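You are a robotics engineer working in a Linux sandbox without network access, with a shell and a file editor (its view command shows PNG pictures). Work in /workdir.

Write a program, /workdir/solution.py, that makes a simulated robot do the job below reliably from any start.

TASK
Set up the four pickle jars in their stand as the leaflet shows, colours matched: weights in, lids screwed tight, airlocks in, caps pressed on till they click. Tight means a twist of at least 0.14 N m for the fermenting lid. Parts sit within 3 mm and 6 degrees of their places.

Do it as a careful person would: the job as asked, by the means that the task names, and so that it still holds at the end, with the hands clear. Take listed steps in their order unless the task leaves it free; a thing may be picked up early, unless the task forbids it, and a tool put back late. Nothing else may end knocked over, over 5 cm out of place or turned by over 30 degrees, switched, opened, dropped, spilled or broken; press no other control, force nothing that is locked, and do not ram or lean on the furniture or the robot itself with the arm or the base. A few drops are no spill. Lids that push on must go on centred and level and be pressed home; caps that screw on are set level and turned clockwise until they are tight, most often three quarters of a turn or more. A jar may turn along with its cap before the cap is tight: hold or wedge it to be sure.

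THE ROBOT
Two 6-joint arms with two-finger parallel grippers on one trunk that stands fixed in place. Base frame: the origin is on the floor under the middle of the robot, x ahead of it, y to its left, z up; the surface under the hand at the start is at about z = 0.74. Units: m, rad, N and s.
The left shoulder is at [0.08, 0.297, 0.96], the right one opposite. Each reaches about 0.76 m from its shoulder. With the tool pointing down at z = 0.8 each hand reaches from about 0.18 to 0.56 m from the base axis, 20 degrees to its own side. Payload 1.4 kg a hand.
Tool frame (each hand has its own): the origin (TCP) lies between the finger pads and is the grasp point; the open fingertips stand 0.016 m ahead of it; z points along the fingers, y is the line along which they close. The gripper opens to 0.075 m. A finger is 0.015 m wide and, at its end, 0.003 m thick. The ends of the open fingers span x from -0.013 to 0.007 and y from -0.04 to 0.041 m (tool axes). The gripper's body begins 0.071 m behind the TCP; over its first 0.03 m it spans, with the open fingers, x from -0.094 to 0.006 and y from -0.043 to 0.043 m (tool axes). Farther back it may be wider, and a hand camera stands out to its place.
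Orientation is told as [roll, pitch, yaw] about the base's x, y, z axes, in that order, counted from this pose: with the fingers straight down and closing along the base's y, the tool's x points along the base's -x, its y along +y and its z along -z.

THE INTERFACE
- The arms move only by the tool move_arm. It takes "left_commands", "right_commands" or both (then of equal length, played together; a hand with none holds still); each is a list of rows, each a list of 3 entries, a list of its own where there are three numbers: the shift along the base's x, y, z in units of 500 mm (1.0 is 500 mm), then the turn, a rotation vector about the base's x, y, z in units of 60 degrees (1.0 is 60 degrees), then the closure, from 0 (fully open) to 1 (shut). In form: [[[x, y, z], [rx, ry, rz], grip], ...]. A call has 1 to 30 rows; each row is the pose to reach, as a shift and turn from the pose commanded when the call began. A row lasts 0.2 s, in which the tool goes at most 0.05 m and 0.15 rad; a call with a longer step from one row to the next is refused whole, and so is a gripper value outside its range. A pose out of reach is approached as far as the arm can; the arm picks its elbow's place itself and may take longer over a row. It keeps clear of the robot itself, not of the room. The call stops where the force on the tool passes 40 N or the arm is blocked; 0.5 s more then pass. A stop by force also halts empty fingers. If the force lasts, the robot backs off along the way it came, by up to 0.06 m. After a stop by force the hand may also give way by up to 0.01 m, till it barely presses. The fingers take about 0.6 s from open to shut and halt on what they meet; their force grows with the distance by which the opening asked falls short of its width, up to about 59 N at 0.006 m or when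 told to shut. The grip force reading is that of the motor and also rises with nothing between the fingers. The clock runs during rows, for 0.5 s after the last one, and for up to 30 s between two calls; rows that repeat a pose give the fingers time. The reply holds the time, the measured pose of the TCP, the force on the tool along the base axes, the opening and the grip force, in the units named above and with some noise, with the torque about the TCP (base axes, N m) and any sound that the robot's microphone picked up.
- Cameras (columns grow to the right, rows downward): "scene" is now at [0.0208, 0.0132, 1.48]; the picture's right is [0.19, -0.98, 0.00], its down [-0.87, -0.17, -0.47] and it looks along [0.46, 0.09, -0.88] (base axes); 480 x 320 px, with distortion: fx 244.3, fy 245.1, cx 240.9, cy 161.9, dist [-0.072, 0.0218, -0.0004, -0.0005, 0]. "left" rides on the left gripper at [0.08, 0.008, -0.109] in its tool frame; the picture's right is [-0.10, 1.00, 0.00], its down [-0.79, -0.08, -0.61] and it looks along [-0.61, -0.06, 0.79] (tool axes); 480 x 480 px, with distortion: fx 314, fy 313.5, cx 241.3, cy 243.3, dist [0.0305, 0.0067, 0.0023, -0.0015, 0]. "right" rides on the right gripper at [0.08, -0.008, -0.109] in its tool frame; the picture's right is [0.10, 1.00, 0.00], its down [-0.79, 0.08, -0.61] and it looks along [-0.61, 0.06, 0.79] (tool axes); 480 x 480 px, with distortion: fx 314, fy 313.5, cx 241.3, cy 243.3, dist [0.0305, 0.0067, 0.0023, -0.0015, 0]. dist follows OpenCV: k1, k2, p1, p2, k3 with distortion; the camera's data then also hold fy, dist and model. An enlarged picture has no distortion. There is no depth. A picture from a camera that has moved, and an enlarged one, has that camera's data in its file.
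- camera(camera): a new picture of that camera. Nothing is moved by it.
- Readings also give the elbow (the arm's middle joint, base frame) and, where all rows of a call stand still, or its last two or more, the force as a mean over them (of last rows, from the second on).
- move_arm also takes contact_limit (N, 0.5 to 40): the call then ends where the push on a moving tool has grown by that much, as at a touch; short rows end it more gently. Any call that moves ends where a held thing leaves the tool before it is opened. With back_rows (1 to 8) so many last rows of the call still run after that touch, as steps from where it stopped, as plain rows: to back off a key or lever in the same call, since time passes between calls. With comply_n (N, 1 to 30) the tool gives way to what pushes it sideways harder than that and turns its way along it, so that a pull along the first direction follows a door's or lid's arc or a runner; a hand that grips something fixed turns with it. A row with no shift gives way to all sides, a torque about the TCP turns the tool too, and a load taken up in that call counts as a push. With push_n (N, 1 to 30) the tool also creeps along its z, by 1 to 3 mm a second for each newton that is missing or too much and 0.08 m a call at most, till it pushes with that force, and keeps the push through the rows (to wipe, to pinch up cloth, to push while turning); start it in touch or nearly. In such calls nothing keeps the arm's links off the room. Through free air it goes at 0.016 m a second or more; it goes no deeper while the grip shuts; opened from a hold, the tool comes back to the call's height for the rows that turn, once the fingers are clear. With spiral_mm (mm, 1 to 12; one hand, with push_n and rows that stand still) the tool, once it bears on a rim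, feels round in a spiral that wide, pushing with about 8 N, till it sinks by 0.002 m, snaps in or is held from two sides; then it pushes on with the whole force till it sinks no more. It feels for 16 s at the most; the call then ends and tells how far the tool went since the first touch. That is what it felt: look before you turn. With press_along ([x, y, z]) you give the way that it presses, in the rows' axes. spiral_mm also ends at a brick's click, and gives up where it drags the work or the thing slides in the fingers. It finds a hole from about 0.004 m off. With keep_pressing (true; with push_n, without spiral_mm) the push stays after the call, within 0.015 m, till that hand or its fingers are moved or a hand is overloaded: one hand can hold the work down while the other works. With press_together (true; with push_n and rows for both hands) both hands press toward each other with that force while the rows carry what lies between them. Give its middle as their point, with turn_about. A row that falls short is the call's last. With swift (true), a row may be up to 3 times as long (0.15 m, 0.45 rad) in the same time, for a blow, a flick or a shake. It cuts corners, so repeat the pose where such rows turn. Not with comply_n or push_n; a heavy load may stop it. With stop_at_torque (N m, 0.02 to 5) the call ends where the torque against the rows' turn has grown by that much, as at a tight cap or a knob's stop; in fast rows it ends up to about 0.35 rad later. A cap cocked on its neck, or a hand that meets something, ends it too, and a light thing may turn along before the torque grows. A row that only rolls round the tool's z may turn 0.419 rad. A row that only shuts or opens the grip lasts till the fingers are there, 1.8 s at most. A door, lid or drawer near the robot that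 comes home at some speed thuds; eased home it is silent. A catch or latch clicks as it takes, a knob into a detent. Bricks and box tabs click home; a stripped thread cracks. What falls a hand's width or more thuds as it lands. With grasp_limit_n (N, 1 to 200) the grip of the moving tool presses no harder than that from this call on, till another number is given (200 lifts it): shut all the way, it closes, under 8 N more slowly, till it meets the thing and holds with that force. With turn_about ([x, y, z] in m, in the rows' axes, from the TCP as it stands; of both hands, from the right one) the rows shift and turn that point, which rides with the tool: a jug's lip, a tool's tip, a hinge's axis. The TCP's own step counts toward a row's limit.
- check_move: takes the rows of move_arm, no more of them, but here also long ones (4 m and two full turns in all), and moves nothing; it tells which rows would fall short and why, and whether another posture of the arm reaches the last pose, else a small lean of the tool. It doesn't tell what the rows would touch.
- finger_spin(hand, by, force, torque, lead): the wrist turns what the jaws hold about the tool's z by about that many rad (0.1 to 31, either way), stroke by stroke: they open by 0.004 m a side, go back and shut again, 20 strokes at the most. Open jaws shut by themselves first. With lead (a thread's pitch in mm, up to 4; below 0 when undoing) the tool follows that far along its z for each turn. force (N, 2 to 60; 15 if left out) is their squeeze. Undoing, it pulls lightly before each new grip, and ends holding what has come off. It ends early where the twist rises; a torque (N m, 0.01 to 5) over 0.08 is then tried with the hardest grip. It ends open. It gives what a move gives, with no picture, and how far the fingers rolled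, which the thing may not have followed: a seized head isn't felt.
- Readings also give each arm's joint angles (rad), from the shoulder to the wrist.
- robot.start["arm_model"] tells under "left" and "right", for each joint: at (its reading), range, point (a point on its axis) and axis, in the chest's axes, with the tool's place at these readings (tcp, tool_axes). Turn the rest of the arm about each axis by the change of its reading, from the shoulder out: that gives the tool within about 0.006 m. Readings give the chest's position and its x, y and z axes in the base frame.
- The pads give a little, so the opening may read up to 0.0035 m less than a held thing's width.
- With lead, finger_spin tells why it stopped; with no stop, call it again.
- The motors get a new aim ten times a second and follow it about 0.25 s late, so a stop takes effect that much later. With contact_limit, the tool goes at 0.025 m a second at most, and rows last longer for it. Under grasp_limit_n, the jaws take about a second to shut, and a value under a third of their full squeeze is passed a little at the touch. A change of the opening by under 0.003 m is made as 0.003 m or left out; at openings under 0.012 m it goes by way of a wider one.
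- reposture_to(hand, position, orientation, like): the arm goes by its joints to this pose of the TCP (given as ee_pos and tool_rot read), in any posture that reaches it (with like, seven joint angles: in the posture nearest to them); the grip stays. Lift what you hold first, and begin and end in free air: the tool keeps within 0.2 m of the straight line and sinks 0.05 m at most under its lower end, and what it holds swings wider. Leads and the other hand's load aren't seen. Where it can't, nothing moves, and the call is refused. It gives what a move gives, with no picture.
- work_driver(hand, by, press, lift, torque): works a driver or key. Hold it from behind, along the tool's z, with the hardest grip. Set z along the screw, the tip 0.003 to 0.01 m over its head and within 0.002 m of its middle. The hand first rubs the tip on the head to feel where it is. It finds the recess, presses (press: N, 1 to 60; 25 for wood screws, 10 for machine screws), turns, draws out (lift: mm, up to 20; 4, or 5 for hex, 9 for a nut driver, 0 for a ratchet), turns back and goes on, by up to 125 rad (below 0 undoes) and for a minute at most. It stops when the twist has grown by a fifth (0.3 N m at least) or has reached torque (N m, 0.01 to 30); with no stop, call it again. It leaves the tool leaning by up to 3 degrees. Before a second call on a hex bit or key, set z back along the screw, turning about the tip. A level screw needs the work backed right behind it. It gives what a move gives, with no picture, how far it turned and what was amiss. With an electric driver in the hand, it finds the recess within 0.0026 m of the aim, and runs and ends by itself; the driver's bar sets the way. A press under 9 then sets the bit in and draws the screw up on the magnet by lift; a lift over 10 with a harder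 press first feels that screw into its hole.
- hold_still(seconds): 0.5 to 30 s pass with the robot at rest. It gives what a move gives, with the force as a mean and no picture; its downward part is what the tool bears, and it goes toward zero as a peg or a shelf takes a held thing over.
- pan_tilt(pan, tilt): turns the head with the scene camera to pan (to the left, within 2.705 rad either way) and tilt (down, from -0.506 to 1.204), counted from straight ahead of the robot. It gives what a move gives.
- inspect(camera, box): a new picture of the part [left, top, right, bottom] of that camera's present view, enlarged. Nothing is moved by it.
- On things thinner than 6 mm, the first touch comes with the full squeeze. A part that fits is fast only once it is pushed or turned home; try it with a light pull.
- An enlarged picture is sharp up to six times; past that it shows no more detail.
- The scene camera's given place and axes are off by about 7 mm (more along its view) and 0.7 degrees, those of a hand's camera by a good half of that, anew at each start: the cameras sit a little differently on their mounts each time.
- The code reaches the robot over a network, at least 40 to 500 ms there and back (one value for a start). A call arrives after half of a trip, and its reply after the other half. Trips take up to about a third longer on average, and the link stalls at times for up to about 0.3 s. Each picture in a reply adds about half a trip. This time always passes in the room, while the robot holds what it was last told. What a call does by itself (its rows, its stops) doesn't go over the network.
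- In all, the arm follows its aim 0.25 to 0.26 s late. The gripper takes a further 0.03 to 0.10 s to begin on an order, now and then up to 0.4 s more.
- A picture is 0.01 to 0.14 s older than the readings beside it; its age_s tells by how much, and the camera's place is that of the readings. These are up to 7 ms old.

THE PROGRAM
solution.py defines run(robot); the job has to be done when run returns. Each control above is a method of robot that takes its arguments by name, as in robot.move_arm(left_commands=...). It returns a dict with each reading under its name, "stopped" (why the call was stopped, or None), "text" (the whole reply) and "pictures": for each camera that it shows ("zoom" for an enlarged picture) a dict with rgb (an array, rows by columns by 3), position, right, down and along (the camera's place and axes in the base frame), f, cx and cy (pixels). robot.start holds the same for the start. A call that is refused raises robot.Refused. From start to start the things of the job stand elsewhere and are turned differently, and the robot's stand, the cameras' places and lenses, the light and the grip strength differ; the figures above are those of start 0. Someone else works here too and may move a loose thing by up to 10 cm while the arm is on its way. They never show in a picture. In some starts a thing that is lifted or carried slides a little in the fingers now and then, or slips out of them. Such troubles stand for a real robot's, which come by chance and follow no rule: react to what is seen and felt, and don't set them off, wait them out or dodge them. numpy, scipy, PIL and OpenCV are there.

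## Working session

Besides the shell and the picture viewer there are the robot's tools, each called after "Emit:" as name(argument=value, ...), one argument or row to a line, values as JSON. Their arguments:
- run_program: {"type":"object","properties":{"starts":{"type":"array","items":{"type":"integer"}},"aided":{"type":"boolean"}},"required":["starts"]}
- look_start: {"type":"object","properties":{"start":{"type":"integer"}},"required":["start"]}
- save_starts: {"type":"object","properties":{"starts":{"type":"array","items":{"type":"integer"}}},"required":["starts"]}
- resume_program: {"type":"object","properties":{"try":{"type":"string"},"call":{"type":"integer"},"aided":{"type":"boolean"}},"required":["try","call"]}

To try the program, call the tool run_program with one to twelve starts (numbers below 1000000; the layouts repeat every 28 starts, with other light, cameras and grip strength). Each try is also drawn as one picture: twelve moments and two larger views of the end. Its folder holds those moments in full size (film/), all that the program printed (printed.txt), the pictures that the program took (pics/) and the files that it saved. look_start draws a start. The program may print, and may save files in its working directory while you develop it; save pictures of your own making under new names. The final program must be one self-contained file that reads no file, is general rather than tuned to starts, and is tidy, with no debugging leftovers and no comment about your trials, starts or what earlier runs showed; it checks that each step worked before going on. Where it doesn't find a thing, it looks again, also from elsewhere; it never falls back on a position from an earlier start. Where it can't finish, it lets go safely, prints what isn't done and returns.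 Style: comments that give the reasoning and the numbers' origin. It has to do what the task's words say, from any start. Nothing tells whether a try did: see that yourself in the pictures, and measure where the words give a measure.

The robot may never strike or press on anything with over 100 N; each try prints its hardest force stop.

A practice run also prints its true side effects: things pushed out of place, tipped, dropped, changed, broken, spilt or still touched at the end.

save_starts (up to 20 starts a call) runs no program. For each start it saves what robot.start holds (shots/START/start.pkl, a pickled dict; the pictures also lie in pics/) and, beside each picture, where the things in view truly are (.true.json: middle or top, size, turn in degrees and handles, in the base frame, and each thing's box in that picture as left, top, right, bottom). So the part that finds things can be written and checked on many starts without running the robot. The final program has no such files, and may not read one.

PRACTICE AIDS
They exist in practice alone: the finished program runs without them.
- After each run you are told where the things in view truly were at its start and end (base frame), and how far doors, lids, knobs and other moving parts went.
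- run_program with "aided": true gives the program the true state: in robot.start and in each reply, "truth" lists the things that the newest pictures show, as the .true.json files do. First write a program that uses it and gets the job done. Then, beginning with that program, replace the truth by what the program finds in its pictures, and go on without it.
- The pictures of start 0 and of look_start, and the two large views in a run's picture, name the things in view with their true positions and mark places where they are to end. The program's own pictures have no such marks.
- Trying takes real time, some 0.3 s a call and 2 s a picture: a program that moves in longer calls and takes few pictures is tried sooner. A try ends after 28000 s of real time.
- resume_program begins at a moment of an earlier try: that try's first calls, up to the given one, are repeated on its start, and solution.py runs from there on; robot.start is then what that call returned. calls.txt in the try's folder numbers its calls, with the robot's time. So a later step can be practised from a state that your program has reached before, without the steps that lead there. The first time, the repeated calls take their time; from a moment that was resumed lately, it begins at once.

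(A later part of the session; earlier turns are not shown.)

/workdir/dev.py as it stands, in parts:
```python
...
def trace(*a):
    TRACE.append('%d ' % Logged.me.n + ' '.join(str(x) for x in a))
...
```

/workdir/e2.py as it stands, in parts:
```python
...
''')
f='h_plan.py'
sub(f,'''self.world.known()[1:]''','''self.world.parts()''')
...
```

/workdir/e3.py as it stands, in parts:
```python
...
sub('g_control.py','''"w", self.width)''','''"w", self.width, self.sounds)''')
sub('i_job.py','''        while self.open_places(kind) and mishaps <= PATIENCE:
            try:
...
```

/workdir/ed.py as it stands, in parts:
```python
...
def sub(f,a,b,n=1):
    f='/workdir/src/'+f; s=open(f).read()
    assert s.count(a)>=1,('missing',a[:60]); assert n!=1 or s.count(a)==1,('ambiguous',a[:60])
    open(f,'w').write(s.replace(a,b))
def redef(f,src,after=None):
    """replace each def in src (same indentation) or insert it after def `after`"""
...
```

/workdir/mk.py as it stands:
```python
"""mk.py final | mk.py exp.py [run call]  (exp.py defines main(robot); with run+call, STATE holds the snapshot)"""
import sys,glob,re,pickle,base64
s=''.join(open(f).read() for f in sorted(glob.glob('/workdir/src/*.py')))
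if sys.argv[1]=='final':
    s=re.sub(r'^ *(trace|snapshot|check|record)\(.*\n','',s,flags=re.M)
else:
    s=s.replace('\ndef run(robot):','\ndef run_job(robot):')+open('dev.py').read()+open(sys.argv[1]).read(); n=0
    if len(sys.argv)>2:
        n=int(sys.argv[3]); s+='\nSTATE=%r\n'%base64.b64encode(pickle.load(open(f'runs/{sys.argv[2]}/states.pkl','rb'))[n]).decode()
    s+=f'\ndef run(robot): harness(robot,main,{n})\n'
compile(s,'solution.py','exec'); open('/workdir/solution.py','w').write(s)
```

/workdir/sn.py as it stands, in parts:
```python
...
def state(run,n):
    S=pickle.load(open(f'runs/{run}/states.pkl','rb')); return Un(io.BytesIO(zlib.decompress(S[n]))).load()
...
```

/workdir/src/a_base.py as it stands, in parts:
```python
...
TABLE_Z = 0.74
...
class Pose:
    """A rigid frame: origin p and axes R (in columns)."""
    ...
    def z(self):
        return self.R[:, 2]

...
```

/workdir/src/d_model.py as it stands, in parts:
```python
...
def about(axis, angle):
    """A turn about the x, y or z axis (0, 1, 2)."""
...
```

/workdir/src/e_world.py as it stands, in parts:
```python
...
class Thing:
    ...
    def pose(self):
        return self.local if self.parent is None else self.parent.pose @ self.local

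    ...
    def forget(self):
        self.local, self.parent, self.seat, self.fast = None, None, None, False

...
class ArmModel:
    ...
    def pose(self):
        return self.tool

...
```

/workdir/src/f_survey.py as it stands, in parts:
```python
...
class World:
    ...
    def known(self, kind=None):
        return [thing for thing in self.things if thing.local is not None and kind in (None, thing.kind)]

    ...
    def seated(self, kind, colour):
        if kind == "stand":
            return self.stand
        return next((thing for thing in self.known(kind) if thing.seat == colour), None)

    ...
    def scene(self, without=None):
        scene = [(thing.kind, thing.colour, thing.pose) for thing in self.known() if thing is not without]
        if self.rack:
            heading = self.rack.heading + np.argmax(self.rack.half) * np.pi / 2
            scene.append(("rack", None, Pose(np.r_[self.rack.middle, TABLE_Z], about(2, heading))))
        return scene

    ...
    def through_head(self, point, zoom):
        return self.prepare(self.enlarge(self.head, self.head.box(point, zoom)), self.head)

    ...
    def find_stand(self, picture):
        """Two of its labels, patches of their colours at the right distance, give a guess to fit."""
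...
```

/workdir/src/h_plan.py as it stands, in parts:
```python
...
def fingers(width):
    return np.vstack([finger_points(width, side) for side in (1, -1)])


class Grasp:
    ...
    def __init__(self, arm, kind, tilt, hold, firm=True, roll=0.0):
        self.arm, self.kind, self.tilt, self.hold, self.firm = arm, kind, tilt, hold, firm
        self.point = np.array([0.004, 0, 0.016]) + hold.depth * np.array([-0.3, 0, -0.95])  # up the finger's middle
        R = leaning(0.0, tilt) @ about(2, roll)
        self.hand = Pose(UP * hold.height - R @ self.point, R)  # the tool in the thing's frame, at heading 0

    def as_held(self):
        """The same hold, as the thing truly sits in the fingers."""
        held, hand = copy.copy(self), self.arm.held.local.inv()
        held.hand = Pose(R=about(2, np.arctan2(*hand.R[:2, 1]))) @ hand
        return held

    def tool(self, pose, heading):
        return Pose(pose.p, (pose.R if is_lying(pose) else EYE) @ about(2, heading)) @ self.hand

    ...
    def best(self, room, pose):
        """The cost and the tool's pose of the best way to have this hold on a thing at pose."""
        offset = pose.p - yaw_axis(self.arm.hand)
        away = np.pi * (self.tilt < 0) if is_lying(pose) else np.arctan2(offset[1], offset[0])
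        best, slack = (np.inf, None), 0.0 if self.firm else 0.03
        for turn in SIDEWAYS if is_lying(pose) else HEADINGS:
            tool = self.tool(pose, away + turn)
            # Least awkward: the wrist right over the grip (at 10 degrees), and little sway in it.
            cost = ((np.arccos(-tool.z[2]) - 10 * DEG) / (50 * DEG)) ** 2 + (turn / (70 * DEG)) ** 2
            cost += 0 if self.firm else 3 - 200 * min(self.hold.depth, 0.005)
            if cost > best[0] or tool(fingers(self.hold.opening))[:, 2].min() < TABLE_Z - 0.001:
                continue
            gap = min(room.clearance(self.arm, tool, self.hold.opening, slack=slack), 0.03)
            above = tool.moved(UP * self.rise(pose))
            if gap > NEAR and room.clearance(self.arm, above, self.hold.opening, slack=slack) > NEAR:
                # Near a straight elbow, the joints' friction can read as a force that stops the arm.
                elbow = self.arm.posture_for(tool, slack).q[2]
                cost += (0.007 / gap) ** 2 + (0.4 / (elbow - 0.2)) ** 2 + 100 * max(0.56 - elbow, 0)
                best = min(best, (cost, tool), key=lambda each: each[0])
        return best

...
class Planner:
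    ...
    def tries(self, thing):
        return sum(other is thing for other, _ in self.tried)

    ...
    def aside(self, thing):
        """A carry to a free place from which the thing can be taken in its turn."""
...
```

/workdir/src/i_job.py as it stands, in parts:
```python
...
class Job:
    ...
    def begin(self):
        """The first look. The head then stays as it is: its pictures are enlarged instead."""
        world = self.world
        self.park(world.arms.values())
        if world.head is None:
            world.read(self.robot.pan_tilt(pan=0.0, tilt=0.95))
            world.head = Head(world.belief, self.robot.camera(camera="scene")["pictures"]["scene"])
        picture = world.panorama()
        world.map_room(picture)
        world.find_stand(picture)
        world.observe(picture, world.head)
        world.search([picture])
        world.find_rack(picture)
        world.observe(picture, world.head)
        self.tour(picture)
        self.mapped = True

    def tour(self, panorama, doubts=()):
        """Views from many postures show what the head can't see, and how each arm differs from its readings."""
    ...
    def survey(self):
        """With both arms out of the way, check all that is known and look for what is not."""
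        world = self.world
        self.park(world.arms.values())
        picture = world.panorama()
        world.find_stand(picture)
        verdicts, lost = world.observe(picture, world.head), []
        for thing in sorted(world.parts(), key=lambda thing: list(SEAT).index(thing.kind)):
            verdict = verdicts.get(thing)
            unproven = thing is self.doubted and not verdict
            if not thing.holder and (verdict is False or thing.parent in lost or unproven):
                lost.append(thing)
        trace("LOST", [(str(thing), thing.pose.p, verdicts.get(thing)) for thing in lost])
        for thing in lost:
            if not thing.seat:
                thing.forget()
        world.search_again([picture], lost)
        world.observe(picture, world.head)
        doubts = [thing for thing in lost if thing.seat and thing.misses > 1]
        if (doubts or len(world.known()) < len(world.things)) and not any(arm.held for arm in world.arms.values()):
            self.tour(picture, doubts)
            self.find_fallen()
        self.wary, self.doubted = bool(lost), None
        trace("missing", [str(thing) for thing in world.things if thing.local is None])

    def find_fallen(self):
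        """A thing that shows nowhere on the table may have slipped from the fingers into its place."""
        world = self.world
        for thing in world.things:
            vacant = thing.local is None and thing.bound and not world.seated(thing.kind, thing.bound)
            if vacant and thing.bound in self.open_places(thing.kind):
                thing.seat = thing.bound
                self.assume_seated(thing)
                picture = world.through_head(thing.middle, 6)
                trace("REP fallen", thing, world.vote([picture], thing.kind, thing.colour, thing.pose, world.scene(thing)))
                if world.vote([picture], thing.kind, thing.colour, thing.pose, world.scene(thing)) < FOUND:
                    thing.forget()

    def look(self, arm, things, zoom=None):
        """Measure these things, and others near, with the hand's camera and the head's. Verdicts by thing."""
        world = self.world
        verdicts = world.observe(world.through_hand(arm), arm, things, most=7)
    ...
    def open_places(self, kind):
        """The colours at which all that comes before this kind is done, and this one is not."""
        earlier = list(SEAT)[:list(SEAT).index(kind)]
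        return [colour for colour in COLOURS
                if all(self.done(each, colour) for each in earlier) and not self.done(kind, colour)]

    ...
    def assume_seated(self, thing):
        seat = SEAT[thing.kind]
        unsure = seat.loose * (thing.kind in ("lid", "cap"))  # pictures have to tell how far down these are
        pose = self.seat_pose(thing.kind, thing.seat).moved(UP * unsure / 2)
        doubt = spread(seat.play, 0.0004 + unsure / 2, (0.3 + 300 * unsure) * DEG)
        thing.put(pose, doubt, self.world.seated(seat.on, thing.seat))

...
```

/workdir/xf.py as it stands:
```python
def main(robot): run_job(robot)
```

Emit:
run_program(
  starts=[10,13,25],
  aided=true,
)

```text
start 10: the program ran to its end; ended at 1683 s after 977 calls; force stops 0; side effects: none; picture: runs/029_start10/film.png
truly, at the start (base frame, m): pickle stand middle [0.462, 0.042, 0.753], turned -92.0 degrees; fermenting cabbage jar middle [0.353, -0.192, 0.787], turned 113.0 degrees; pickling weight middle [0.588, 0.155, 0.751], turned 44.0 degrees; airlock middle [0.383, 0.445, 0.777], turned 150.0 degrees; fermenting radish jar middle [0.3, 0.425, 0.787], turned 11.0 degrees; pickling weight middle [0.359, 0.174, 0.751], turned -180.0 degrees; airlock middle [0.514, 0.345, 0.777], turned 109.0 degrees; fermenting carrot jar middle [0.479, -0.336, 0.787], turned -97.0 degrees; pickling weight middle [0.477, 0.524, 0.751], turned 119.0 degrees; airlock middle [0.705, 0.408, 0.777], turned -6.0 degrees; fermenting beetroot jar middle [0.57, 0.058, 0.787], turned 85.0 degrees; pickling weight middle [0.29, 0.212, 0.751], turned -141.0 degrees; airlock middle [0.638, 0.375, 0.777], turned -42.0 degrees; fermenting lid middle [0.256, -0.318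, 0.753], turned 118.0 degrees; airlock cap middle [0.398, -0.272, 0.746], turned 170.0 degrees; fermenting lid middle [0.336, -0.43, 0.753], turned -59.0 degrees
truly, at the end (base frame, m): pickle stand middle [0.462, 0.042, 0.753], turned -92.0 degrees; fermenting cabbage jar middle [0.472, 0.176, 0.798], turned 55.0 degrees; pickling weight middle [0.464, -0.093, 0.832], turned -3.0 degrees; airlock middle [0.472, 0.175, 0.884], turned 108.0 degrees; fermenting radish jar middle [0.469, 0.086, 0.798], turned -141.0 degrees; pickling weight middle [0.465, -0.002, 0.832], turned 112.0 degrees; airlock middle [0.468, 0.086, 0.884], turned 74.0 degrees; fermenting carrot jar middle [0.467, -0.003, 0.798], turned -67.0 degrees; pickling weight middle [0.47, 0.177, 0.832], turned 7.0 degrees; airlock middle [0.464, -0.092, 0.884], turned -60.0 degrees; fermenting beetroot jar middle [0.464, -0.093, 0.798], turned 3.0 degrees; pickling weight middle [0.468, 0.087, 0.832], turned 151.0 degrees; airlock middle [0.467, -0.003, 0.884], turned -87.0 degrees; fermenting lid middle [0.472, 0.176, 0.846], turned 13.0 degrees; airlock cap middle [0.464, -0.092, 0.919], turned -170.0 degrees; fermenting lid middle [0.469, 0.086, 0.846], turned -155.0 degrees
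the red jar has slipped out of the fingers; looking again
the purple lid has slipped out of the fingers; looking again
All four jars are set up.

start 13: the program ran to its end; ended at 2892 s after 1480 calls; force stops 0; side effects: none; picture: runs/029_start13/film.png
truly, at the start (base frame, m): pickle stand middle [0.474, -0.081, 0.753], turned -91.0 degrees; fermenting cabbage jar middle [0.496, -0.34, 0.787], turned 82.0 degrees; pickling weight middle [0.644, 0.193, 0.751], turned 10.0 degrees; airlock middle [0.514, 0.373, 0.777], turned -92.0 degrees; fermenting radish jar middle [0.301, 0.471, 0.787], turned -161.0 degrees; pickling weight middle [0.597, 0.106, 0.751], turned 63.0 degrees; airlock middle [0.659, 0.326, 0.777], turned -163.0 degrees; fermenting carrot jar middle [0.329, -0.387, 0.787], turned -151.0 degrees; pickling weight middle [0.448, 0.425, 0.751], turned -34.0 degrees; airlock middle [0.323, 0.004, 0.777], turned 6.0 degrees; fermenting beetroot jar middle [0.455, 0.214, 0.787], turned 142.0 degrees; pickling weight middle [0.454, 0.303, 0.751], turned 161.0 degrees; fermenting lid middle [0.605, -0.014, 0.753], turned 42.0 degrees; airlock cap middle [0.367, -0.183, 0.746], turned -5.0 degrees; fermenting lid middle [0.282, -0.256, 0.753], turned 108.0 degrees; airlock cap middle [0.569, -0.148, 0.746], turned 57.0 degrees
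truly, at the end (base frame, m): pickle stand middle [0.474, -0.081, 0.753], turned -91.0 degrees; fermenting cabbage jar middle [0.48, 0.054, 0.798], turned 94.0 degrees; pickling weight middle [0.469, -0.193, 0.836], turned -41.0 degrees; airlock middle [0.48, 0.055, 0.884], turned -131.0 degrees; fermenting radish jar middle [0.479, -0.036, 0.798], turned 71.0 degrees; airlock middle [0.479, -0.127, 0.884], turned 149.0 degrees; fermenting carrot jar middle [0.479, -0.127, 0.798], turned 180.0 degrees; pickling weight middle [0.479, -0.035, 0.832], turned -131.0 degrees; airlock middle [0.461, -0.177, 0.886], turned -36.0 degrees; fermenting beetroot jar middle [0.473, -0.205, 0.804], turned 106.0 degrees; pickling weight middle [0.48, 0.055, 0.832], turned 97.0 degrees; airlock middle [0.479, -0.036, 0.884], turned 47.0 degrees; fermenting lid middle [0.48, 0.054, 0.846], turned -143.0 degrees; airlock cap middle [0.479, -0.036, 0.919], turned 22.0 degrees; fermenting lid middle [0.479, -0.036, 0.846], turned -30.0 degrees; airlock cap middle [0.569, -0.148, 0.746], turned 57.0 degrees
the airlock is not where it was; looking again
the weight has slipped out of the fingers; looking again
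the green lid is not where it should be; looking again
the airlock has slipped out of the fingers; looking again
the grip on the airlock is 0 mm wide; looking again
the grip on the airlock is 0 mm wide; looking again
the grip on the airlock is 0 mm wide; looking again
the grip on the airlock is 0 mm wide; looking again
the grip on the airlock is 0 mm wide; looking again
the grip on the airlock is 0 mm wide; looking again
the grip on the airlock is 0 mm wide; looking again
the grip on the airlock is 0 mm wide; looking again
the grip on the airlock is 0 mm wide; looking again
the grip on the airlock is 0 mm wide; looking again
the grip on the airlock is 0 mm wide; looking again
the grip on the airlock is 0 mm wide; looking again
the airlock is not where it should be; looking again
no airlock is found that can be brought to its place; looking again
no airlock is found that can be brought to its place; looking again
no airlock is found that can be brought to its place; looking again
no airlock is found that can be brought to its place; looking again
Not done: purple airlock, purple cap

start 25: the program ran to its end; ended at 2596 s after 1685 calls; force stops 0; side effects: pk cap2 is still touched; picture: runs/029_start25/film.png
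truly, at the start (base frame, m): pickle stand middle [0.466, -0.111, 0.753], turned -91.0 degrees; fermenting cabbage jar middle [0.353, -0.347, 0.787], turned -13.0 degrees; pickling weight middle [0.503, 0.371, 0.751], turned -59.0 degrees; airlock middle [0.595, 0.079, 0.777], turned 109.0 degrees; fermenting radish jar middle [0.666, 0.307, 0.787], turned 115.0 degrees; pickling weight middle [0.683, 0.215, 0.751], turned -109.0 degrees; airlock middle [0.281, 0.041, 0.777], turned 25.0 degrees; fermenting carrot jar middle [0.677, -0.482, 0.787], turned -70.0 degrees; pickling weight middle [0.35, 0.277, 0.751], turned 41.0 degrees; airlock middle [0.437, 0.377, 0.777], turned -135.0 degrees; fermenting beetroot jar middle [0.458, 0.277, 0.787], turned 113.0 degrees; pickling weight middle [0.502, 0.165, 0.751], turned -20.0 degrees; airlock middle [0.345, -0.06, 0.777], turned 26.0 degrees; fermenting lid middle [0.572, -0.157, 0.753], turned -163.0 degrees; airlock cap middle [0.342, -0.487, 0.746], turned 40.0 degrees; fermenting lid middle [0.587, -0.257, 0.753], turned 82.0 degrees
truly, at the end (base frame, m): pickle stand middle [0.473, -0.109, 0.753], turned -89.0 degrees; fermenting cabbage jar middle [0.475, 0.026, 0.798], turned -15.0 degrees; pickling weight middle [0.48, -0.243, 0.832], turned 113.0 degrees; airlock middle [0.478, -0.064, 0.884], turned 91.0 degrees; fermenting radish jar middle [0.478, -0.064, 0.798], turned 17.0 degrees; airlock middle [0.482, -0.244, 0.884], turned -23.0 degrees; fermenting carrot jar middle [0.479, -0.154, 0.798], turned -71.0 degrees; pickling weight middle [0.475, 0.024, 0.832], turned -39.0 degrees; airlock middle [0.476, 0.026, 0.884], turned -173.0 degrees; fermenting beetroot jar middle [0.482, -0.244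, 0.798], turned 28.0 degrees; pickling weight middle [0.477, -0.066, 0.832], turned -88.0 degrees; airlock middle [0.479, -0.154, 0.884], turned 5.0 degrees; fermenting lid middle [0.475, 0.026, 0.846], turned 17.0 degrees; airlock cap middle [0.482, -0.244, 0.919], turned 82.0 degrees; fermenting lid middle [0.478, -0.064, 0.846], turned -101.0 degrees; airlock cap middle [0.479, -0.154, 0.919], turned -150.0 degrees
the weight has slipped out of the fingers; looking again
the left arm finds no free way; looking again
the cap has slipped out of the fingers; looking again
the cap does not go in; looking again
no cap is found that can be brought to its place; looking again
the cap does not go in; looking again
the cap does not go in; looking again
the cap does not go in; looking again
no cap is found that can be brought to its place; looking again
no cap is found that can be brought to its place; looking again
no cap is found that can be brought to its place; looking again
no cap is found that can be brought to its place; looking again
no cap is found that can be brought to its place; looking again
no cap is found that can be brought to its place; looking again
no cap is found that can be brought to its place; looking again
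Not done: green cap
```

```bash
cd /workdir; cat tr.sh; for r in 10 13 25; do echo == $r; grep -n "REP DROP\|REP fallen\|REP empty\|REP full\|MISHAP\|LOST" runs/029_start$r/trace.txt | cut -d: -f2- | cut -c1-110 | awk '{printf "%s | ", $0} END {print ""}' | sed 's/REP //g' | cut -c1-3000; done
```

```text
#!/bin/bash
# tr.sh run from to [pattern]: trace lines of these calls
awk -v a=$2 -v b=$3 '$1+0>=a && $1+0<=b' runs/$1/trace.txt | grep -v " cand " | grep -- "${4:-.}" | tr -s ' ' | cut -c1-${W:-170}
== 10
52 DROP red jar red | 55 MISHAP the red jar has slipped out of the fingers | 64 LOST [] | 91 fallen red jar 0.5604506634171618 | 92 empty jar green 0.07 | 93 empty jar yellow 0.14 | 94 empty jar purple 0.02 | 95 full jar red 0.56 | 96 empty weight red 0.35 | 312 DROP purple lid purple | 315 MISHAP the purple lid has slipped out of the fingers | 323 LOST [('weight', array([ 0.4618, -0.0995,  0.8208]), False)] | 350 fallen purple lid 0.7299767530003408 | 351 full weight green 0.62 | 352 full weight red 0.63 | 353 full weight yellow 0.64 | 354 empty lid green 0.07 | 355 empty lid red 0.03 | 356 empty lid yellow 0.1 | 357 full lid purple 0.73 | 973 LOST [] | 974 full cap green 0.7 | 975 full cap red 0.69 | 976 full cap yellow 0.66 | 977 full cap purple 0.59 | 
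== 13
128 MISHAP the airlock is not where it was | 137 LOST [] | 138 empty jar purple 0.03 | 139 full jar green 0.57 | 140 full jar red 0.56 | 141 full jar yellow 0.49 | 142 empty weight green 0.36 | 143 empty weight red 0.34 | 144 empty weight yellow 0.08 | 188 DROP weight green | 191 MISHAP the weight has slipped out of the fingers | 200 LOST [] | 227 fallen weight 0.6368138083949549 | 228 full jar red 0.56 | 229 full jar yellow 0.5 | 230 full jar purple 0.57 | 231 empty weight red 0.36 | 232 empty weight yellow 0.08 | 233 empty weight purple 0.09 | 234 full weight green 0.64 | 235 empty lid green 0.06 | 587 MISHAP the green lid is not where it should be | 595 LOST [('green lid', array([0.3492, 0.1636, 0.7393]), False)] | 596 full weight green 0.64 | 597 empty lid green 0.05 | 598 full lid red 0.73 | 599 full lid yellow 0.62 | 600 full lid purple 0.73 | 601 empty airlock red 0.2 | 602 empty airlock yellow 0.21 | 603 empty airlock purple 0.17 | 691 DROP airlock purple | 694 MISHAP the airlock has slipped out of the fingers | 702 LOST [] | 703 full lid green 0.8 | 704 full lid red 0.74 | 705 full lid yellow 0.63 | 706 full lid purple 0.53 | 707 empty airlock green 0.17 | 708 empty airlock red 0.2 | 709 empty airlock yellow 0.2 | 710 empty airlock purple 0.0 | 753 MISHAP the grip on the airlock is 0 mm wide | 761 LOST [] | 762 full lid red 0.73 | 763 full lid yellow 0.63 | 764 full lid purple 0.53 | 765 empty airlock red 0.2 | 766 empty airlock yellow 0.2 | 767 empty airlock purple 0.0 | 768 full airlock green 0.63 | 769 empty cap green 0.01 | 779 MISHAP the grip on the airlock is 0 mm wide | 787 LOST [] | 788 full lid red 0.73 | 789 full lid yellow 0.63 | 790 full lid purple 0.53 | 791 empty airlock red 0.2 | 792 empty airlock yellow 0.2 | 793 empty airlock purple 0.0 |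 794 full airlock green 0.63 | 795 empty cap green 0.01 | 839 MISHAP the grip on the airlock is 0 mm wide | 847 LOST [] | 848 full lid yellow 0.63 | 849 full lid purple 0.53 | 850 empty airlock yellow 0.2 | 851 empty airlock purple 0.0 | 852 full airlock green 0.63 | 853 full airlock red 0.59 | 854 empty cap green 0.01 | 855 empty cap red 0.01 | 866 MISHAP the grip on the airlock is 0 mm wide | 874 LOST [] | 875 full lid yellow 0.63 | 876 full lid purple 0.53 | 877 empty airlock yellow 0.2 | 878 empty airlock purple 0.0 | 879 full airlock green 0.63 | 880 full airlock red 0.59 | 881 empty cap green 0.01 | 882 empty cap red 0.01 | 893 MISHAP the grip on the airlock is 0 mm wide | 901 LOST [] | 902 full lid yellow 0.63 | 903 full lid purple 0.53 | 904 empty airlock yellow 0.2 | 905 empty airlock purple 0.0 | 906 full airlock green 0.63 | 907 full airlock red 0.59 | 908 empty cap green 0.01 | 909 empty cap red 0.01 | 919 MISHAP the grip on the airlock is 0 mm wide | 927 LOST [] | 928 full lid yellow 0.63 | 929 full lid purple 0.53 | 930 empty airlock yellow 0.2 | 931 empty airlock purple 0.0 | 932 full airlock green 0.63 | 933 full airlock red 0.59 | 934 empty cap green 0.01 | 935 empty cap
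== 25
202 DROP weight green | 205 MISHAP the weight has slipped out of the fingers | 214 LOST [] | 241 fallen weight 0.6308186314558873 | 242 full jar red 0.56 | 243 full jar yellow 0.51 | 244 full jar purple 0.55 | 245 empty weight red 0.4 | 246 empty weight yellow 0.12 | 247 empty weight purple 0.11 | 248 full weight green 0.63 | 249 empty lid green 0.05 | 352 MISHAP the left arm finds no free way | 362 LOST [] | 363 full weight green 0.62 | 364 full weight red 0.63 | 365 full weight yellow 0.63 | 366 full weight purple 0.69 | 367 empty lid green 0.05 | 368 empty lid red 0.03 | 369 empty lid yellow 0.11 | 370 empty lid purple 0.07 | 820 DROP cap purple | 823 MISHAP the cap has slipped out of the fingers | 831 LOST [] | 858 fallen cap 0.454369854297096 | 859 full airlock green 0.61 | 860 full airlock red 0.59 | 861 full airlock yellow 0.58 | 862 full airlock purple 0.35 | 863 empty cap green 0.01 | 864 empty cap red 0.01 | 865 empty cap yellow 0.01 | 866 empty cap purple 0.46 | 987 MISHAP the cap does not go in | 996 LOST [] | 997 full airlock green 0.61 | 998 full airlock red 0.59 | 999 full airlock yellow 0.58 | 1000 full airlock purple 0.35 | 1001 empty cap green 0.01 | 1002 empty cap red 0.01 | 1003 empty cap yellow 0.01 | 1004 empty cap purple 0.45 | 1202 MISHAP no cap is found that can be brought to its place | 1209 LOST [] | 1210 full airlock green 0.61 | 1211 empty cap green 0.01 | 1212 full cap red 0.59 | 1213 full cap yellow 0.49 | 1214 full cap purple 0.46 | 1325 MISHAP the cap does not go in | 1335 LOST [] | 1336 full airlock green 0.61 | 1337 empty cap green 0.01 | 1338 full cap red 0.59 | 1339 full cap yellow 0.49 | 1340 full cap purple 0.45 | 1444 MISHAP the cap does not go in | 1454 LOST [] | 1455 full airlock green 0.61 | 1456 empty cap green 0.01 | 1457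 full cap red 0.59 | 1458 full cap yellow 0.49 | 1459 full cap purple 0.46 | 1584 MISHAP the cap does not go in | 1594 LOST [] | 1595 full airlock green 0.61 | 1596 empty cap green 0.01 | 1597 full cap red 0.59 | 1598 full cap yellow 0.49 | 1599 full cap purple 0.46 | 1599 MISHAP no cap is found that can be brought to its place | 1606 LOST [] | 1607 full airlock green 0.61 | 1608 empty cap green 0.01 | 1609 full cap red 0.59 | 1610 full cap yellow 0.49 | 1611 full cap purple 0.46 | 1611 MISHAP no cap is found that can be brought to its place | 1619 LOST [] | 1620 full airlock green 0.61 | 1621 empty cap green 0.01 | 1622 full cap red 0.59 | 1623 full cap yellow 0.49 | 1624 full cap purple 0.46 | 1624 MISHAP no cap is found that can be brought to its place | 1631 LOST [] | 1632 full airlock green 0.62 | 1633 empty cap green 0.01 | 1634 full cap red 0.59 | 1635 full cap yellow 0.49 | 1636 full cap purple 0.46 | 1636 MISHAP no cap is found that can be brought to its place | 1643 LOST [] | 1644 full airlock green 0.61 | 1645 empty cap green 0.01 | 1646 full cap red 0.59 | 1647 full cap yellow 0.49 | 1648 full cap purple 0.46 | 1648 MISHAP no cap is found that can be brought to its place | 
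```

View /workdir/runs/029_start13/film.png

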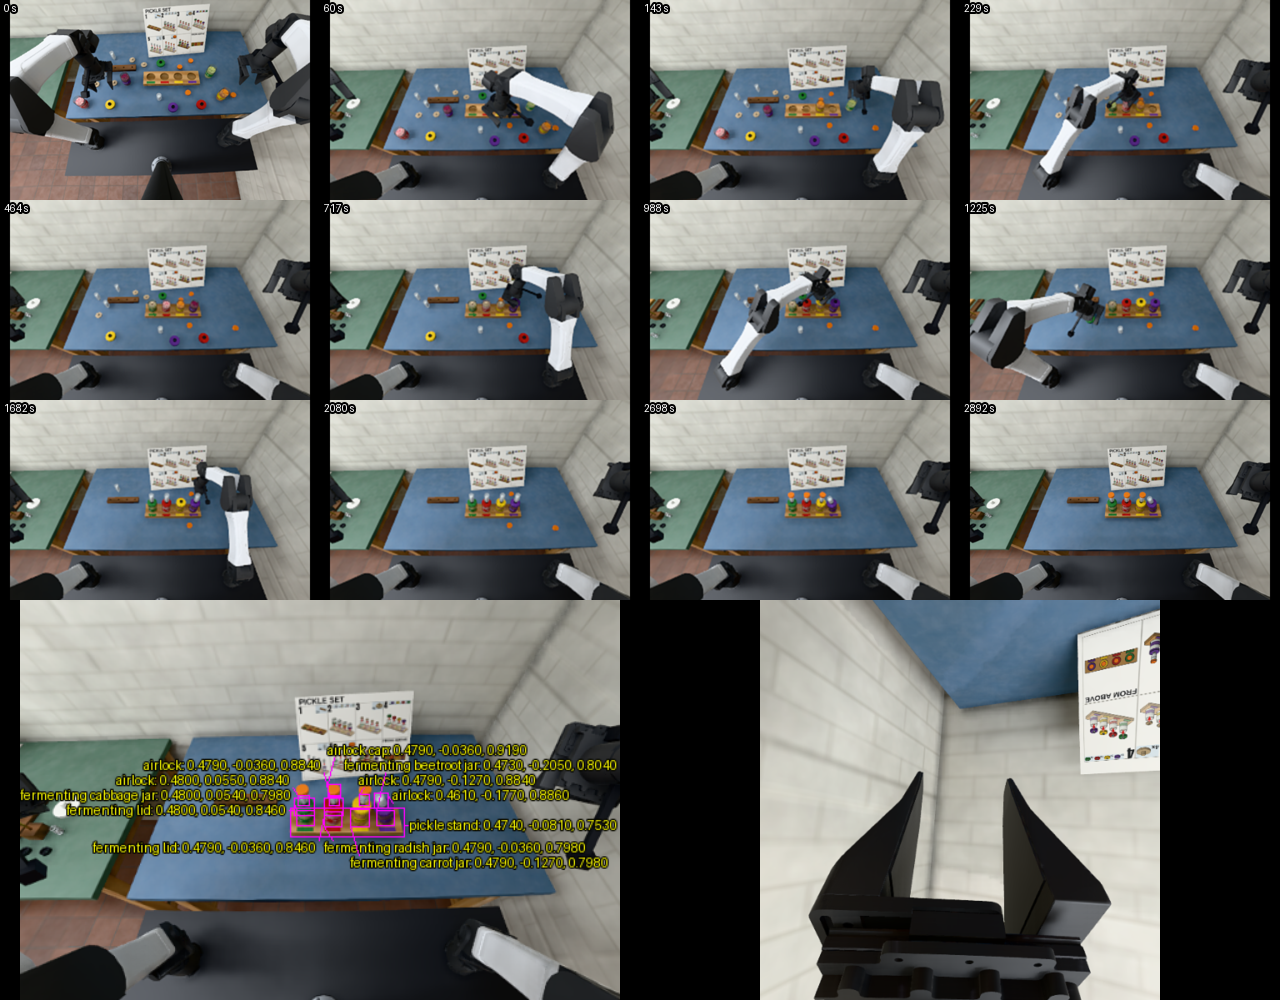

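```bash
cd /workdir && W=150 ./tr.sh 029_start13 691 780 "PLAN\|TRUTH\|MISHAP\|missing" | head -14; grep "^70[0-2] " runs/029_start13/trace.txt | grep cand | head -3; echo; W=130 ./tr.sh 029_start25 820 1690 "PLAN\|MISHAP\|REP click\|REP seated" | awk '{printf "%s | ", $0} END {print ""}' | cut -c1-2300; W=150 ./tr.sh 029_start25 1209 1290 "REP\|TRUTH\|settled" | grep -v "full\|empty" | head -24
```

```text
694 MISHAP the airlock has slipped out of the fingers
702 missing []
710 PLAN airlock [0.5133 0.3705 0.74 ] green left 20 True 0.46 True
713 TRUTH airlock [-0.7 -2.4 -0. ] z 0.777 tilt 0/0.1
716 TRUTH airlock [-0.8 -2.4 -0. ] z 0.777 tilt 0/0.1
719 TRUTH airlock [-0.6 -1.7 0.4] z 0.804 tilt 0/0.5
722 TRUTH stand [ 1.6 -2.8 0.9] z 0.753 tilt 0/0.2; green lid [ 3. -3.3 -0.7] z 0.846 tilt 0/0.6; airlock [ 2.8 -3.2 -0.2] z 0.924 tilt 0/0.1
725 TRUTH stand [ 1.6 -2.8 0.9] z 0.753 tilt 0/0.2; green lid [ 2.9 -3.3 -0.8] z 0.846 tilt 0/0.5; airlock [ 2.4 -2.5 0.3] z 0.903 tilt 0/0.1
728 TRUTH airlock [ 2.5 -2.3 0.5] z 0.897 tilt 0/0.3
734 TRUTH stand [ 1.5 -2.8 0.9] z 0.753 tilt 0/0.2; green lid [ 3. -3.2 -0.8] z 0.846 tilt 0/0.5; airlock [ 2.1 -2.9 0.5] z 0.884 tilt 0/0.5
740 TRUTH airlock [ 2.3 -2.8 -0. ] z 0.884 tilt 0/0.3
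740 PLAN airlock [ 0.5613 -0.2557 0.74 ] purple right 15 True 0.44 True
745 TRUTH 
748 TRUTH 
702   cand airlock None 0.68 0.48 [ 0.5664 -0.2563  0.74  ] False 1
702   cand airlock None 0.57 0.48 [ 0.5535 -0.2458  0.755 ] True 0
702   cand airlock None 0.57 0.48 [ 0.5484 -0.2575  0.755 ] True 0

823 MISHAP the cap has slipped out of the fingers | 866 PLAN cap [ 0.2859 -0.5409 0.74 ] purple right 15 True 0.35 True | 987 MISHAP the cap does not go in | 1004 PLAN cap [ 0.3024 -0.4148 1.1433] purple right 15 True 0.23 True | 1094 REP seated cap [ 0.7 -0.3 1.6] 0.6 | 1094 PLAN click right 20 | 1103 REP click 10.0 [-0.5 -0.3 -0.4] [-1.5 -0.4 10.7]  | 1104 REP click 14.0 [-1.7 -1.4 -1.7] [ 0.3 0.6 12.5] snap | 1108 REP seated cap [ 0.5 -0.2 0.6] 1.0 | 1108 PLAN cap [ 0.5466 -0.3759 0.7399] yellow right 20 True 0.42 True | 1142 REP seated cap [ 0.5 -0. 2.1] 0.4 | 1142 PLAN click right 20 | 1152 REP click 10.0 [-0.3 0.2 0.2] [-1.2 -0.4 10.1]  | 1153 REP click 14.0 [-0.7 -1.5 -1.3] [ 0.7 2.1 13.5] snap | 1157 REP seated cap [ 0.2 -0.1 1. ] 0.2 | 1157 PLAN cap [ 0.607 -0.5521 0.7399] red right 35 True 0.91 True | 1187 REP seated cap [ 0.4 -0.1 2.1] 0.4 | 1187 PLAN click right 25 | 1197 REP click 10.0 [-2.2 -1.4 -0.5] [-1.1 -1.2 9.9]  | 1198 REP click 14.0 [-1.8 -2.8 -1.7] [ 1.7 1.2 12.8] snap | 1202 REP seated cap [ 0.2 -0.1 1.2] 0.3 | 1202 MISHAP no cap is found that can be brought to its place | 1214 PLAN cap [ 0.3192 -0.1814 0.74 ] green left 25 True 0.55 True | 1325 MISHAP the cap does not go in | 1340 PLAN cap [0.2664 0.4721 1.1443] green left 25 True 0.28 True | 1444 MISHAP the cap does not go in | 1459 PLAN cap [0.2679 0.4725 1.1441] None left 25 True 0.23 False | 1469 REP seated cap None 0.1 | 1469 PLAN cap [0.3634 0.1805 0.7399] green left 20 True 0.43 True | 1584 MISHAP the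 cap does not go in | 1599 MISHAP no cap is found that can be brought to its place | 1611 MISHAP no cap is found that can be brought to its place | 1624 MISHAP no cap is found that can be brought to its place | 1636 MISHAP no cap is found that can be brought to its place | 1648 MISHAP no cap is found that can be brought to its place | 1660 MISHAP no cap is found that can be brought to its place | 1672 MISHAP no cap is found that can be brought to its place | 
1218 TRUTH 
1220 TRUTH 
1223 TRUTH 
1223 settled [ 0.9 -0.6 0.9 -0.4 -0.3 0.1]
1226 TRUTH 
1229 TRUTH stand [ 7.5 -11.6 1. ] z 0.753 tilt 0/0.1; airlock [ 9. -11.1 0.4] z 0.884 tilt 0/0.2
1232 TRUTH stand [ 7.5 -11.6 1. ] z 0.753 tilt 0/0.1; airlock [ 9. -11.1 0.5] z 0.884 tilt 0/0.2
1234 settled [-0.2 0.4 -0.1 -0.6 -0.5 0.9]
1234 TRUTH 
1235 REP down cap 25 [ 0.3 -0.1 10.3]
1235 REP sunk cap [ 0.3 -0.1 10.3]
1238 TRUTH stand [ 7.5 -11.6 1. ] z 0.753 tilt 0/0.1; airlock [ 9.1 -11.2 0.5] z 0.884 tilt 0/0.2
1238 REP seen cap [ 0.5 -0.1 10.5] 1.5
1242 TRUTH stand [ 7.5 -11.6 1. ] z 0.753 tilt 0/0.1; airlock [ 9.1 -11.2 0.5] z 0.884 tilt 0/0.2
1247 settled [ 0.3 -0.4 -1.8 -0. -2.3 -1.1]
1247 TRUTH 
1248 REP down cap 25 [-0.6 -0.4 10.6]
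1248 REP sunk cap [-0.6 -0.4 10.6]
1251 TRUTH stand [ 7.5 -11.6 1. ] z 0.753 tilt 0/0.1; airlock [ 8.1 -11.2 0.5] z 0.884 tilt 0/0.2
1251 REP seen cap [-1.2 0.2 10.7] 2.6
1255 TRUTH stand [ 7.5 -11.6 1. ] z 0.753 tilt 0/0.1; airlock [ 8.2 -11.3 0.5] z 0.884 tilt 0/0.2
1257 settled [-0.4 0.3 -1.7 -2.2 -3. -0.8]
1257 TRUTH 
1258 REP down cap 25 [-0.5 1.6 10. ]
```

```bash
cd /workdir && sed -n 1,14p sn.py | cut -c1-200; python3 - <<'EOF'
from sn import *
j=state('029_start25',1599)
for a in j.world.arms.values():
    if a.held:
        t=a.held; print(a.hand,t,'tool',a.tool.p,'tooltilt',np.degrees(np.arccos(-a.tool.z[2])),'thing z',t.pose.z,'local',t.local.p,t.local.z,'width',a.width)
        g=a.grasp.as_held(); print('held hand',g.hand.p,g.hand.z, 'finger low', g.hand(fingers(g.hold.opening))[:,2].min())
EOF
ls runs/029_start25/p122*.jpg
```

```text
"""offline access to a run's snapshots, pictures and log"""
from dv import *
import dv,io,zlib
dv.record=dv.check=dv.snapshot=lambda *a:None
class Un(pickle.Unpickler):
    def persistent_load(s,i): return None if i=='ROBOT' else getattr(dv,i)
def state(run,n):
    S=pickle.load(open(f'runs/{run}/states.pkl','rb')); return Un(io.BytesIO(zlib.decompress(S[n]))).load()
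def log(run): return {n:(name,k,d) for n,name,k,d in pickle.load(open(f'runs/{run}/log.pkl','rb'))}
def data(run,n,L=None):
    d=dict(list((L or log(run))[n][2]['pictures'].values())[0]); d['rgb']=cv2.imread(f'runs/{run}/p{n:04d}.jpg')[...,::-1].copy(); return d
class End(Exception): pass
class Replay:
    """serves a run's logged replies in order; the calls must come in the same order"""
left cap tool [0.2613 0.467  1.1594] tooltilt 44.93776565528785 thing z [-0.4354 -0.3579  0.826 ] local [0.0027 0.0002 0.0157] [-0.1845  0.0034 -0.9828] width 0.0347
held hand [-0.0002 -0.0002  0.0159] [ 0.1845  0.0033 -0.9828] finger low -0.0011686453493648524
runs/029_start25/p1220.jpg
runs/029_start25/p1223.jpg
runs/029_start25/p1226.jpg
runs/029_start25/p1228.jpg
runs/029_start25/p1229.jpg
```

```bash
cd /workdir && python3 - <<'EOF'
from ed import *
H,I='h_plan.py','i_job.py'
redef(I,'''
    def find_fallen(self):
        """A thing that slipped from the fingers may have fallen into its place. That is checked before the
        table is, since the head would take it for one that stands behind the stand."""
        world = self.world
        for thing in world.things:
            if (thing.local is None and thing.bound in self.open_places(thing.kind)
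                    and not world.seated(thing.kind, thing.bound)):
                thing.seat = thing.bound
                self.assume_seated(thing)
                picture = world.through_head(thing.middle, 6)
                vote = world.vote([picture], thing.kind, thing.colour, thing.pose, world.scene(thing))
                trace("REP fallen", thing, vote)
                if vote < (0.52 if thing.kind == "weight" else 0.35):  # pale pickles alone pass for a weight up to 0.4
                    thing.forget()
''')
sub(I,'''            if (thing.local is None and thing.bound in self.open_places(thing.kind)
                    and not world.seated(thing.kind, thing.bound)):''','''            if (thing.local is None and thing.bound and thing.bound in self.open_places(thing.kind)
                    and not world.seated(thing.kind, thing.bound)):''')
sub(I,'''            self.tour(picture, doubts)
            self.find_fallen()
''','''            self.tour(picture, doubts)
''')
sub(I,'''        world.find_stand(picture)
        verdicts, lost =''','''        world.find_stand(picture)
        self.find_fallen()
        verdicts, lost =''')
sub(I,'''        if (doubts or len(world.known()) < len(world.things)) and not any(arm.held for arm in world.arms.values()):
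''','''        elusive = self.planner.tries(self.doubted) % 3 == 2  # one view alone can't tell how far away a thing is
        wanting = doubts or elusive or len(world.known()) < len(world.things)
        if wanting and not any(arm.held for arm in world.arms.values()):
''')
sub(H,'''        self.point = np.array([0.004, 0, 0.016])''','''        self.lowest = TABLE_Z - 0.001  # for the fingertips
        self.point = np.array([0.004, 0, 0.016])''')
sub(H,'''        held.hand = Pose(R=about(2, np.arctan2(*hand.R[:2, 1]))) @ hand
''','''        held.hand = Pose(R=about(2, np.arctan2(*hand.R[:2, 1]))) @ hand
        held.lowest = TABLE_Z - 0.01  # a thing that has slid up must still be set down; the soft joints give that much
''')
sub(H,'''[:, 2].min() < TABLE_Z - 0.001:''','''[:, 2].min() < self.lowest:''')
EOF
python3 mk.py xf.py && python3 - <<'EOF'
from sn import *
j=state('029_start25',1599)
t=j.world.arms['left'].held
leg=j.planner.aside(t); print(leg and (leg.cost,leg.pose.p))
EOF
python3 mont.py /tmp/m.png 2 1 runs/029_start25/p1223.jpg runs/029_start25/p1229.jpg
```

```text
(np.float64(0.1867400825731422), array([0.365, 0.18 , 0.74 ]))
```

View /tmp/m.png

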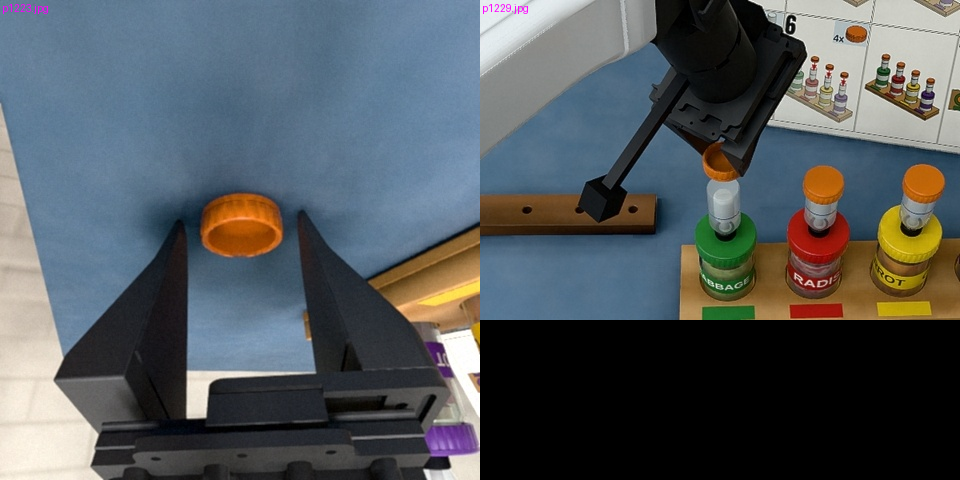

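```bash
cd /workdir && python3 mk.py xf.py && rm -rf src_028b && cp -r src src_030; cat ev.py | head -40 | cut -c1-200
```

```text
"""ev.py RUNPREFIX: one summary per start"""
import sys,glob,re,pickle,numpy as np
for d in sorted((p for a in sys.argv[1:] for p in glob.glob(f'runs/{a}*')),key=lambda p:(p[5:8],int(p.split('start')[1]))):
    try: T=open(d+'/trace.txt').read().split('\n')
    except Exception: print(d,'no trace'); continue
    L=pickle.load(open(d+'/log.pkl','rb')); last={}
    W=[]
    for n,name,k,r in L:
        t=r.get('truth') or []
        js=[x for x in t if x['name'].endswith('jar') and x['centre'][2]>0.795]
        for w in t:
            if w['name'].endswith('weight') and abs(w['centre'][2]-0.832)<0.003:
                for j in js:
                    o=np.hypot(*(np.array(w['centre'])-j['centre'])[:2])
                    if o<0.01: last[j['name']]=round(o*1e3,1)
    turns=[l.split() for l in T if 'REP turn' in l]; ends=[]
    for i,t in enumerate(turns):
        if i+1==len(turns) or int(turns[i+1][3])<int(t[3]): ends.append(f'{t[3]}/{float(t[4]):.0f}/{t[5]}')
    clicks=[l.split()[3][:2] for l in T if 'REP click' in l and l.rstrip().endswith('snap')]
    downs=len([l for l in T if 'REP down' in l]); carr=len([l for l in T if re.search(r'PLAN .* (True|False)$',l)])
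    pr=[l for l in open(d+'/printed.txt').read().split('\n') if l.strip()]
    print(d[5:],len(L),'calls; carries',carr,'downs',downs,'w',list(map(float,last.values())),'lids',' '.join(ends),'caps',clicks,'|',pr[-1][:60] if pr else '')
    seen={}
    for l in T:
        if 'MISHAP' in l or 'Error' in l or (re.search('LOST|missing',l) and not l.endswith('[]') and '-v' in sys.argv):
            n,_,m=l.partition(' '); m=re.sub(r'array|; the commanded.*| +(?= )|MISHAP |the |stopped: stopped in row \d+ \(\w+ hand\)|\(the readings.*| at \d+ N','',m)[:110]
            seen.setdefault(m,[]).append(n)
    for m,ns in seen.items(): print('    ',m,','.join(ns[:4]),f'x{len(ns)}' if len(ns)>4 else '')
```

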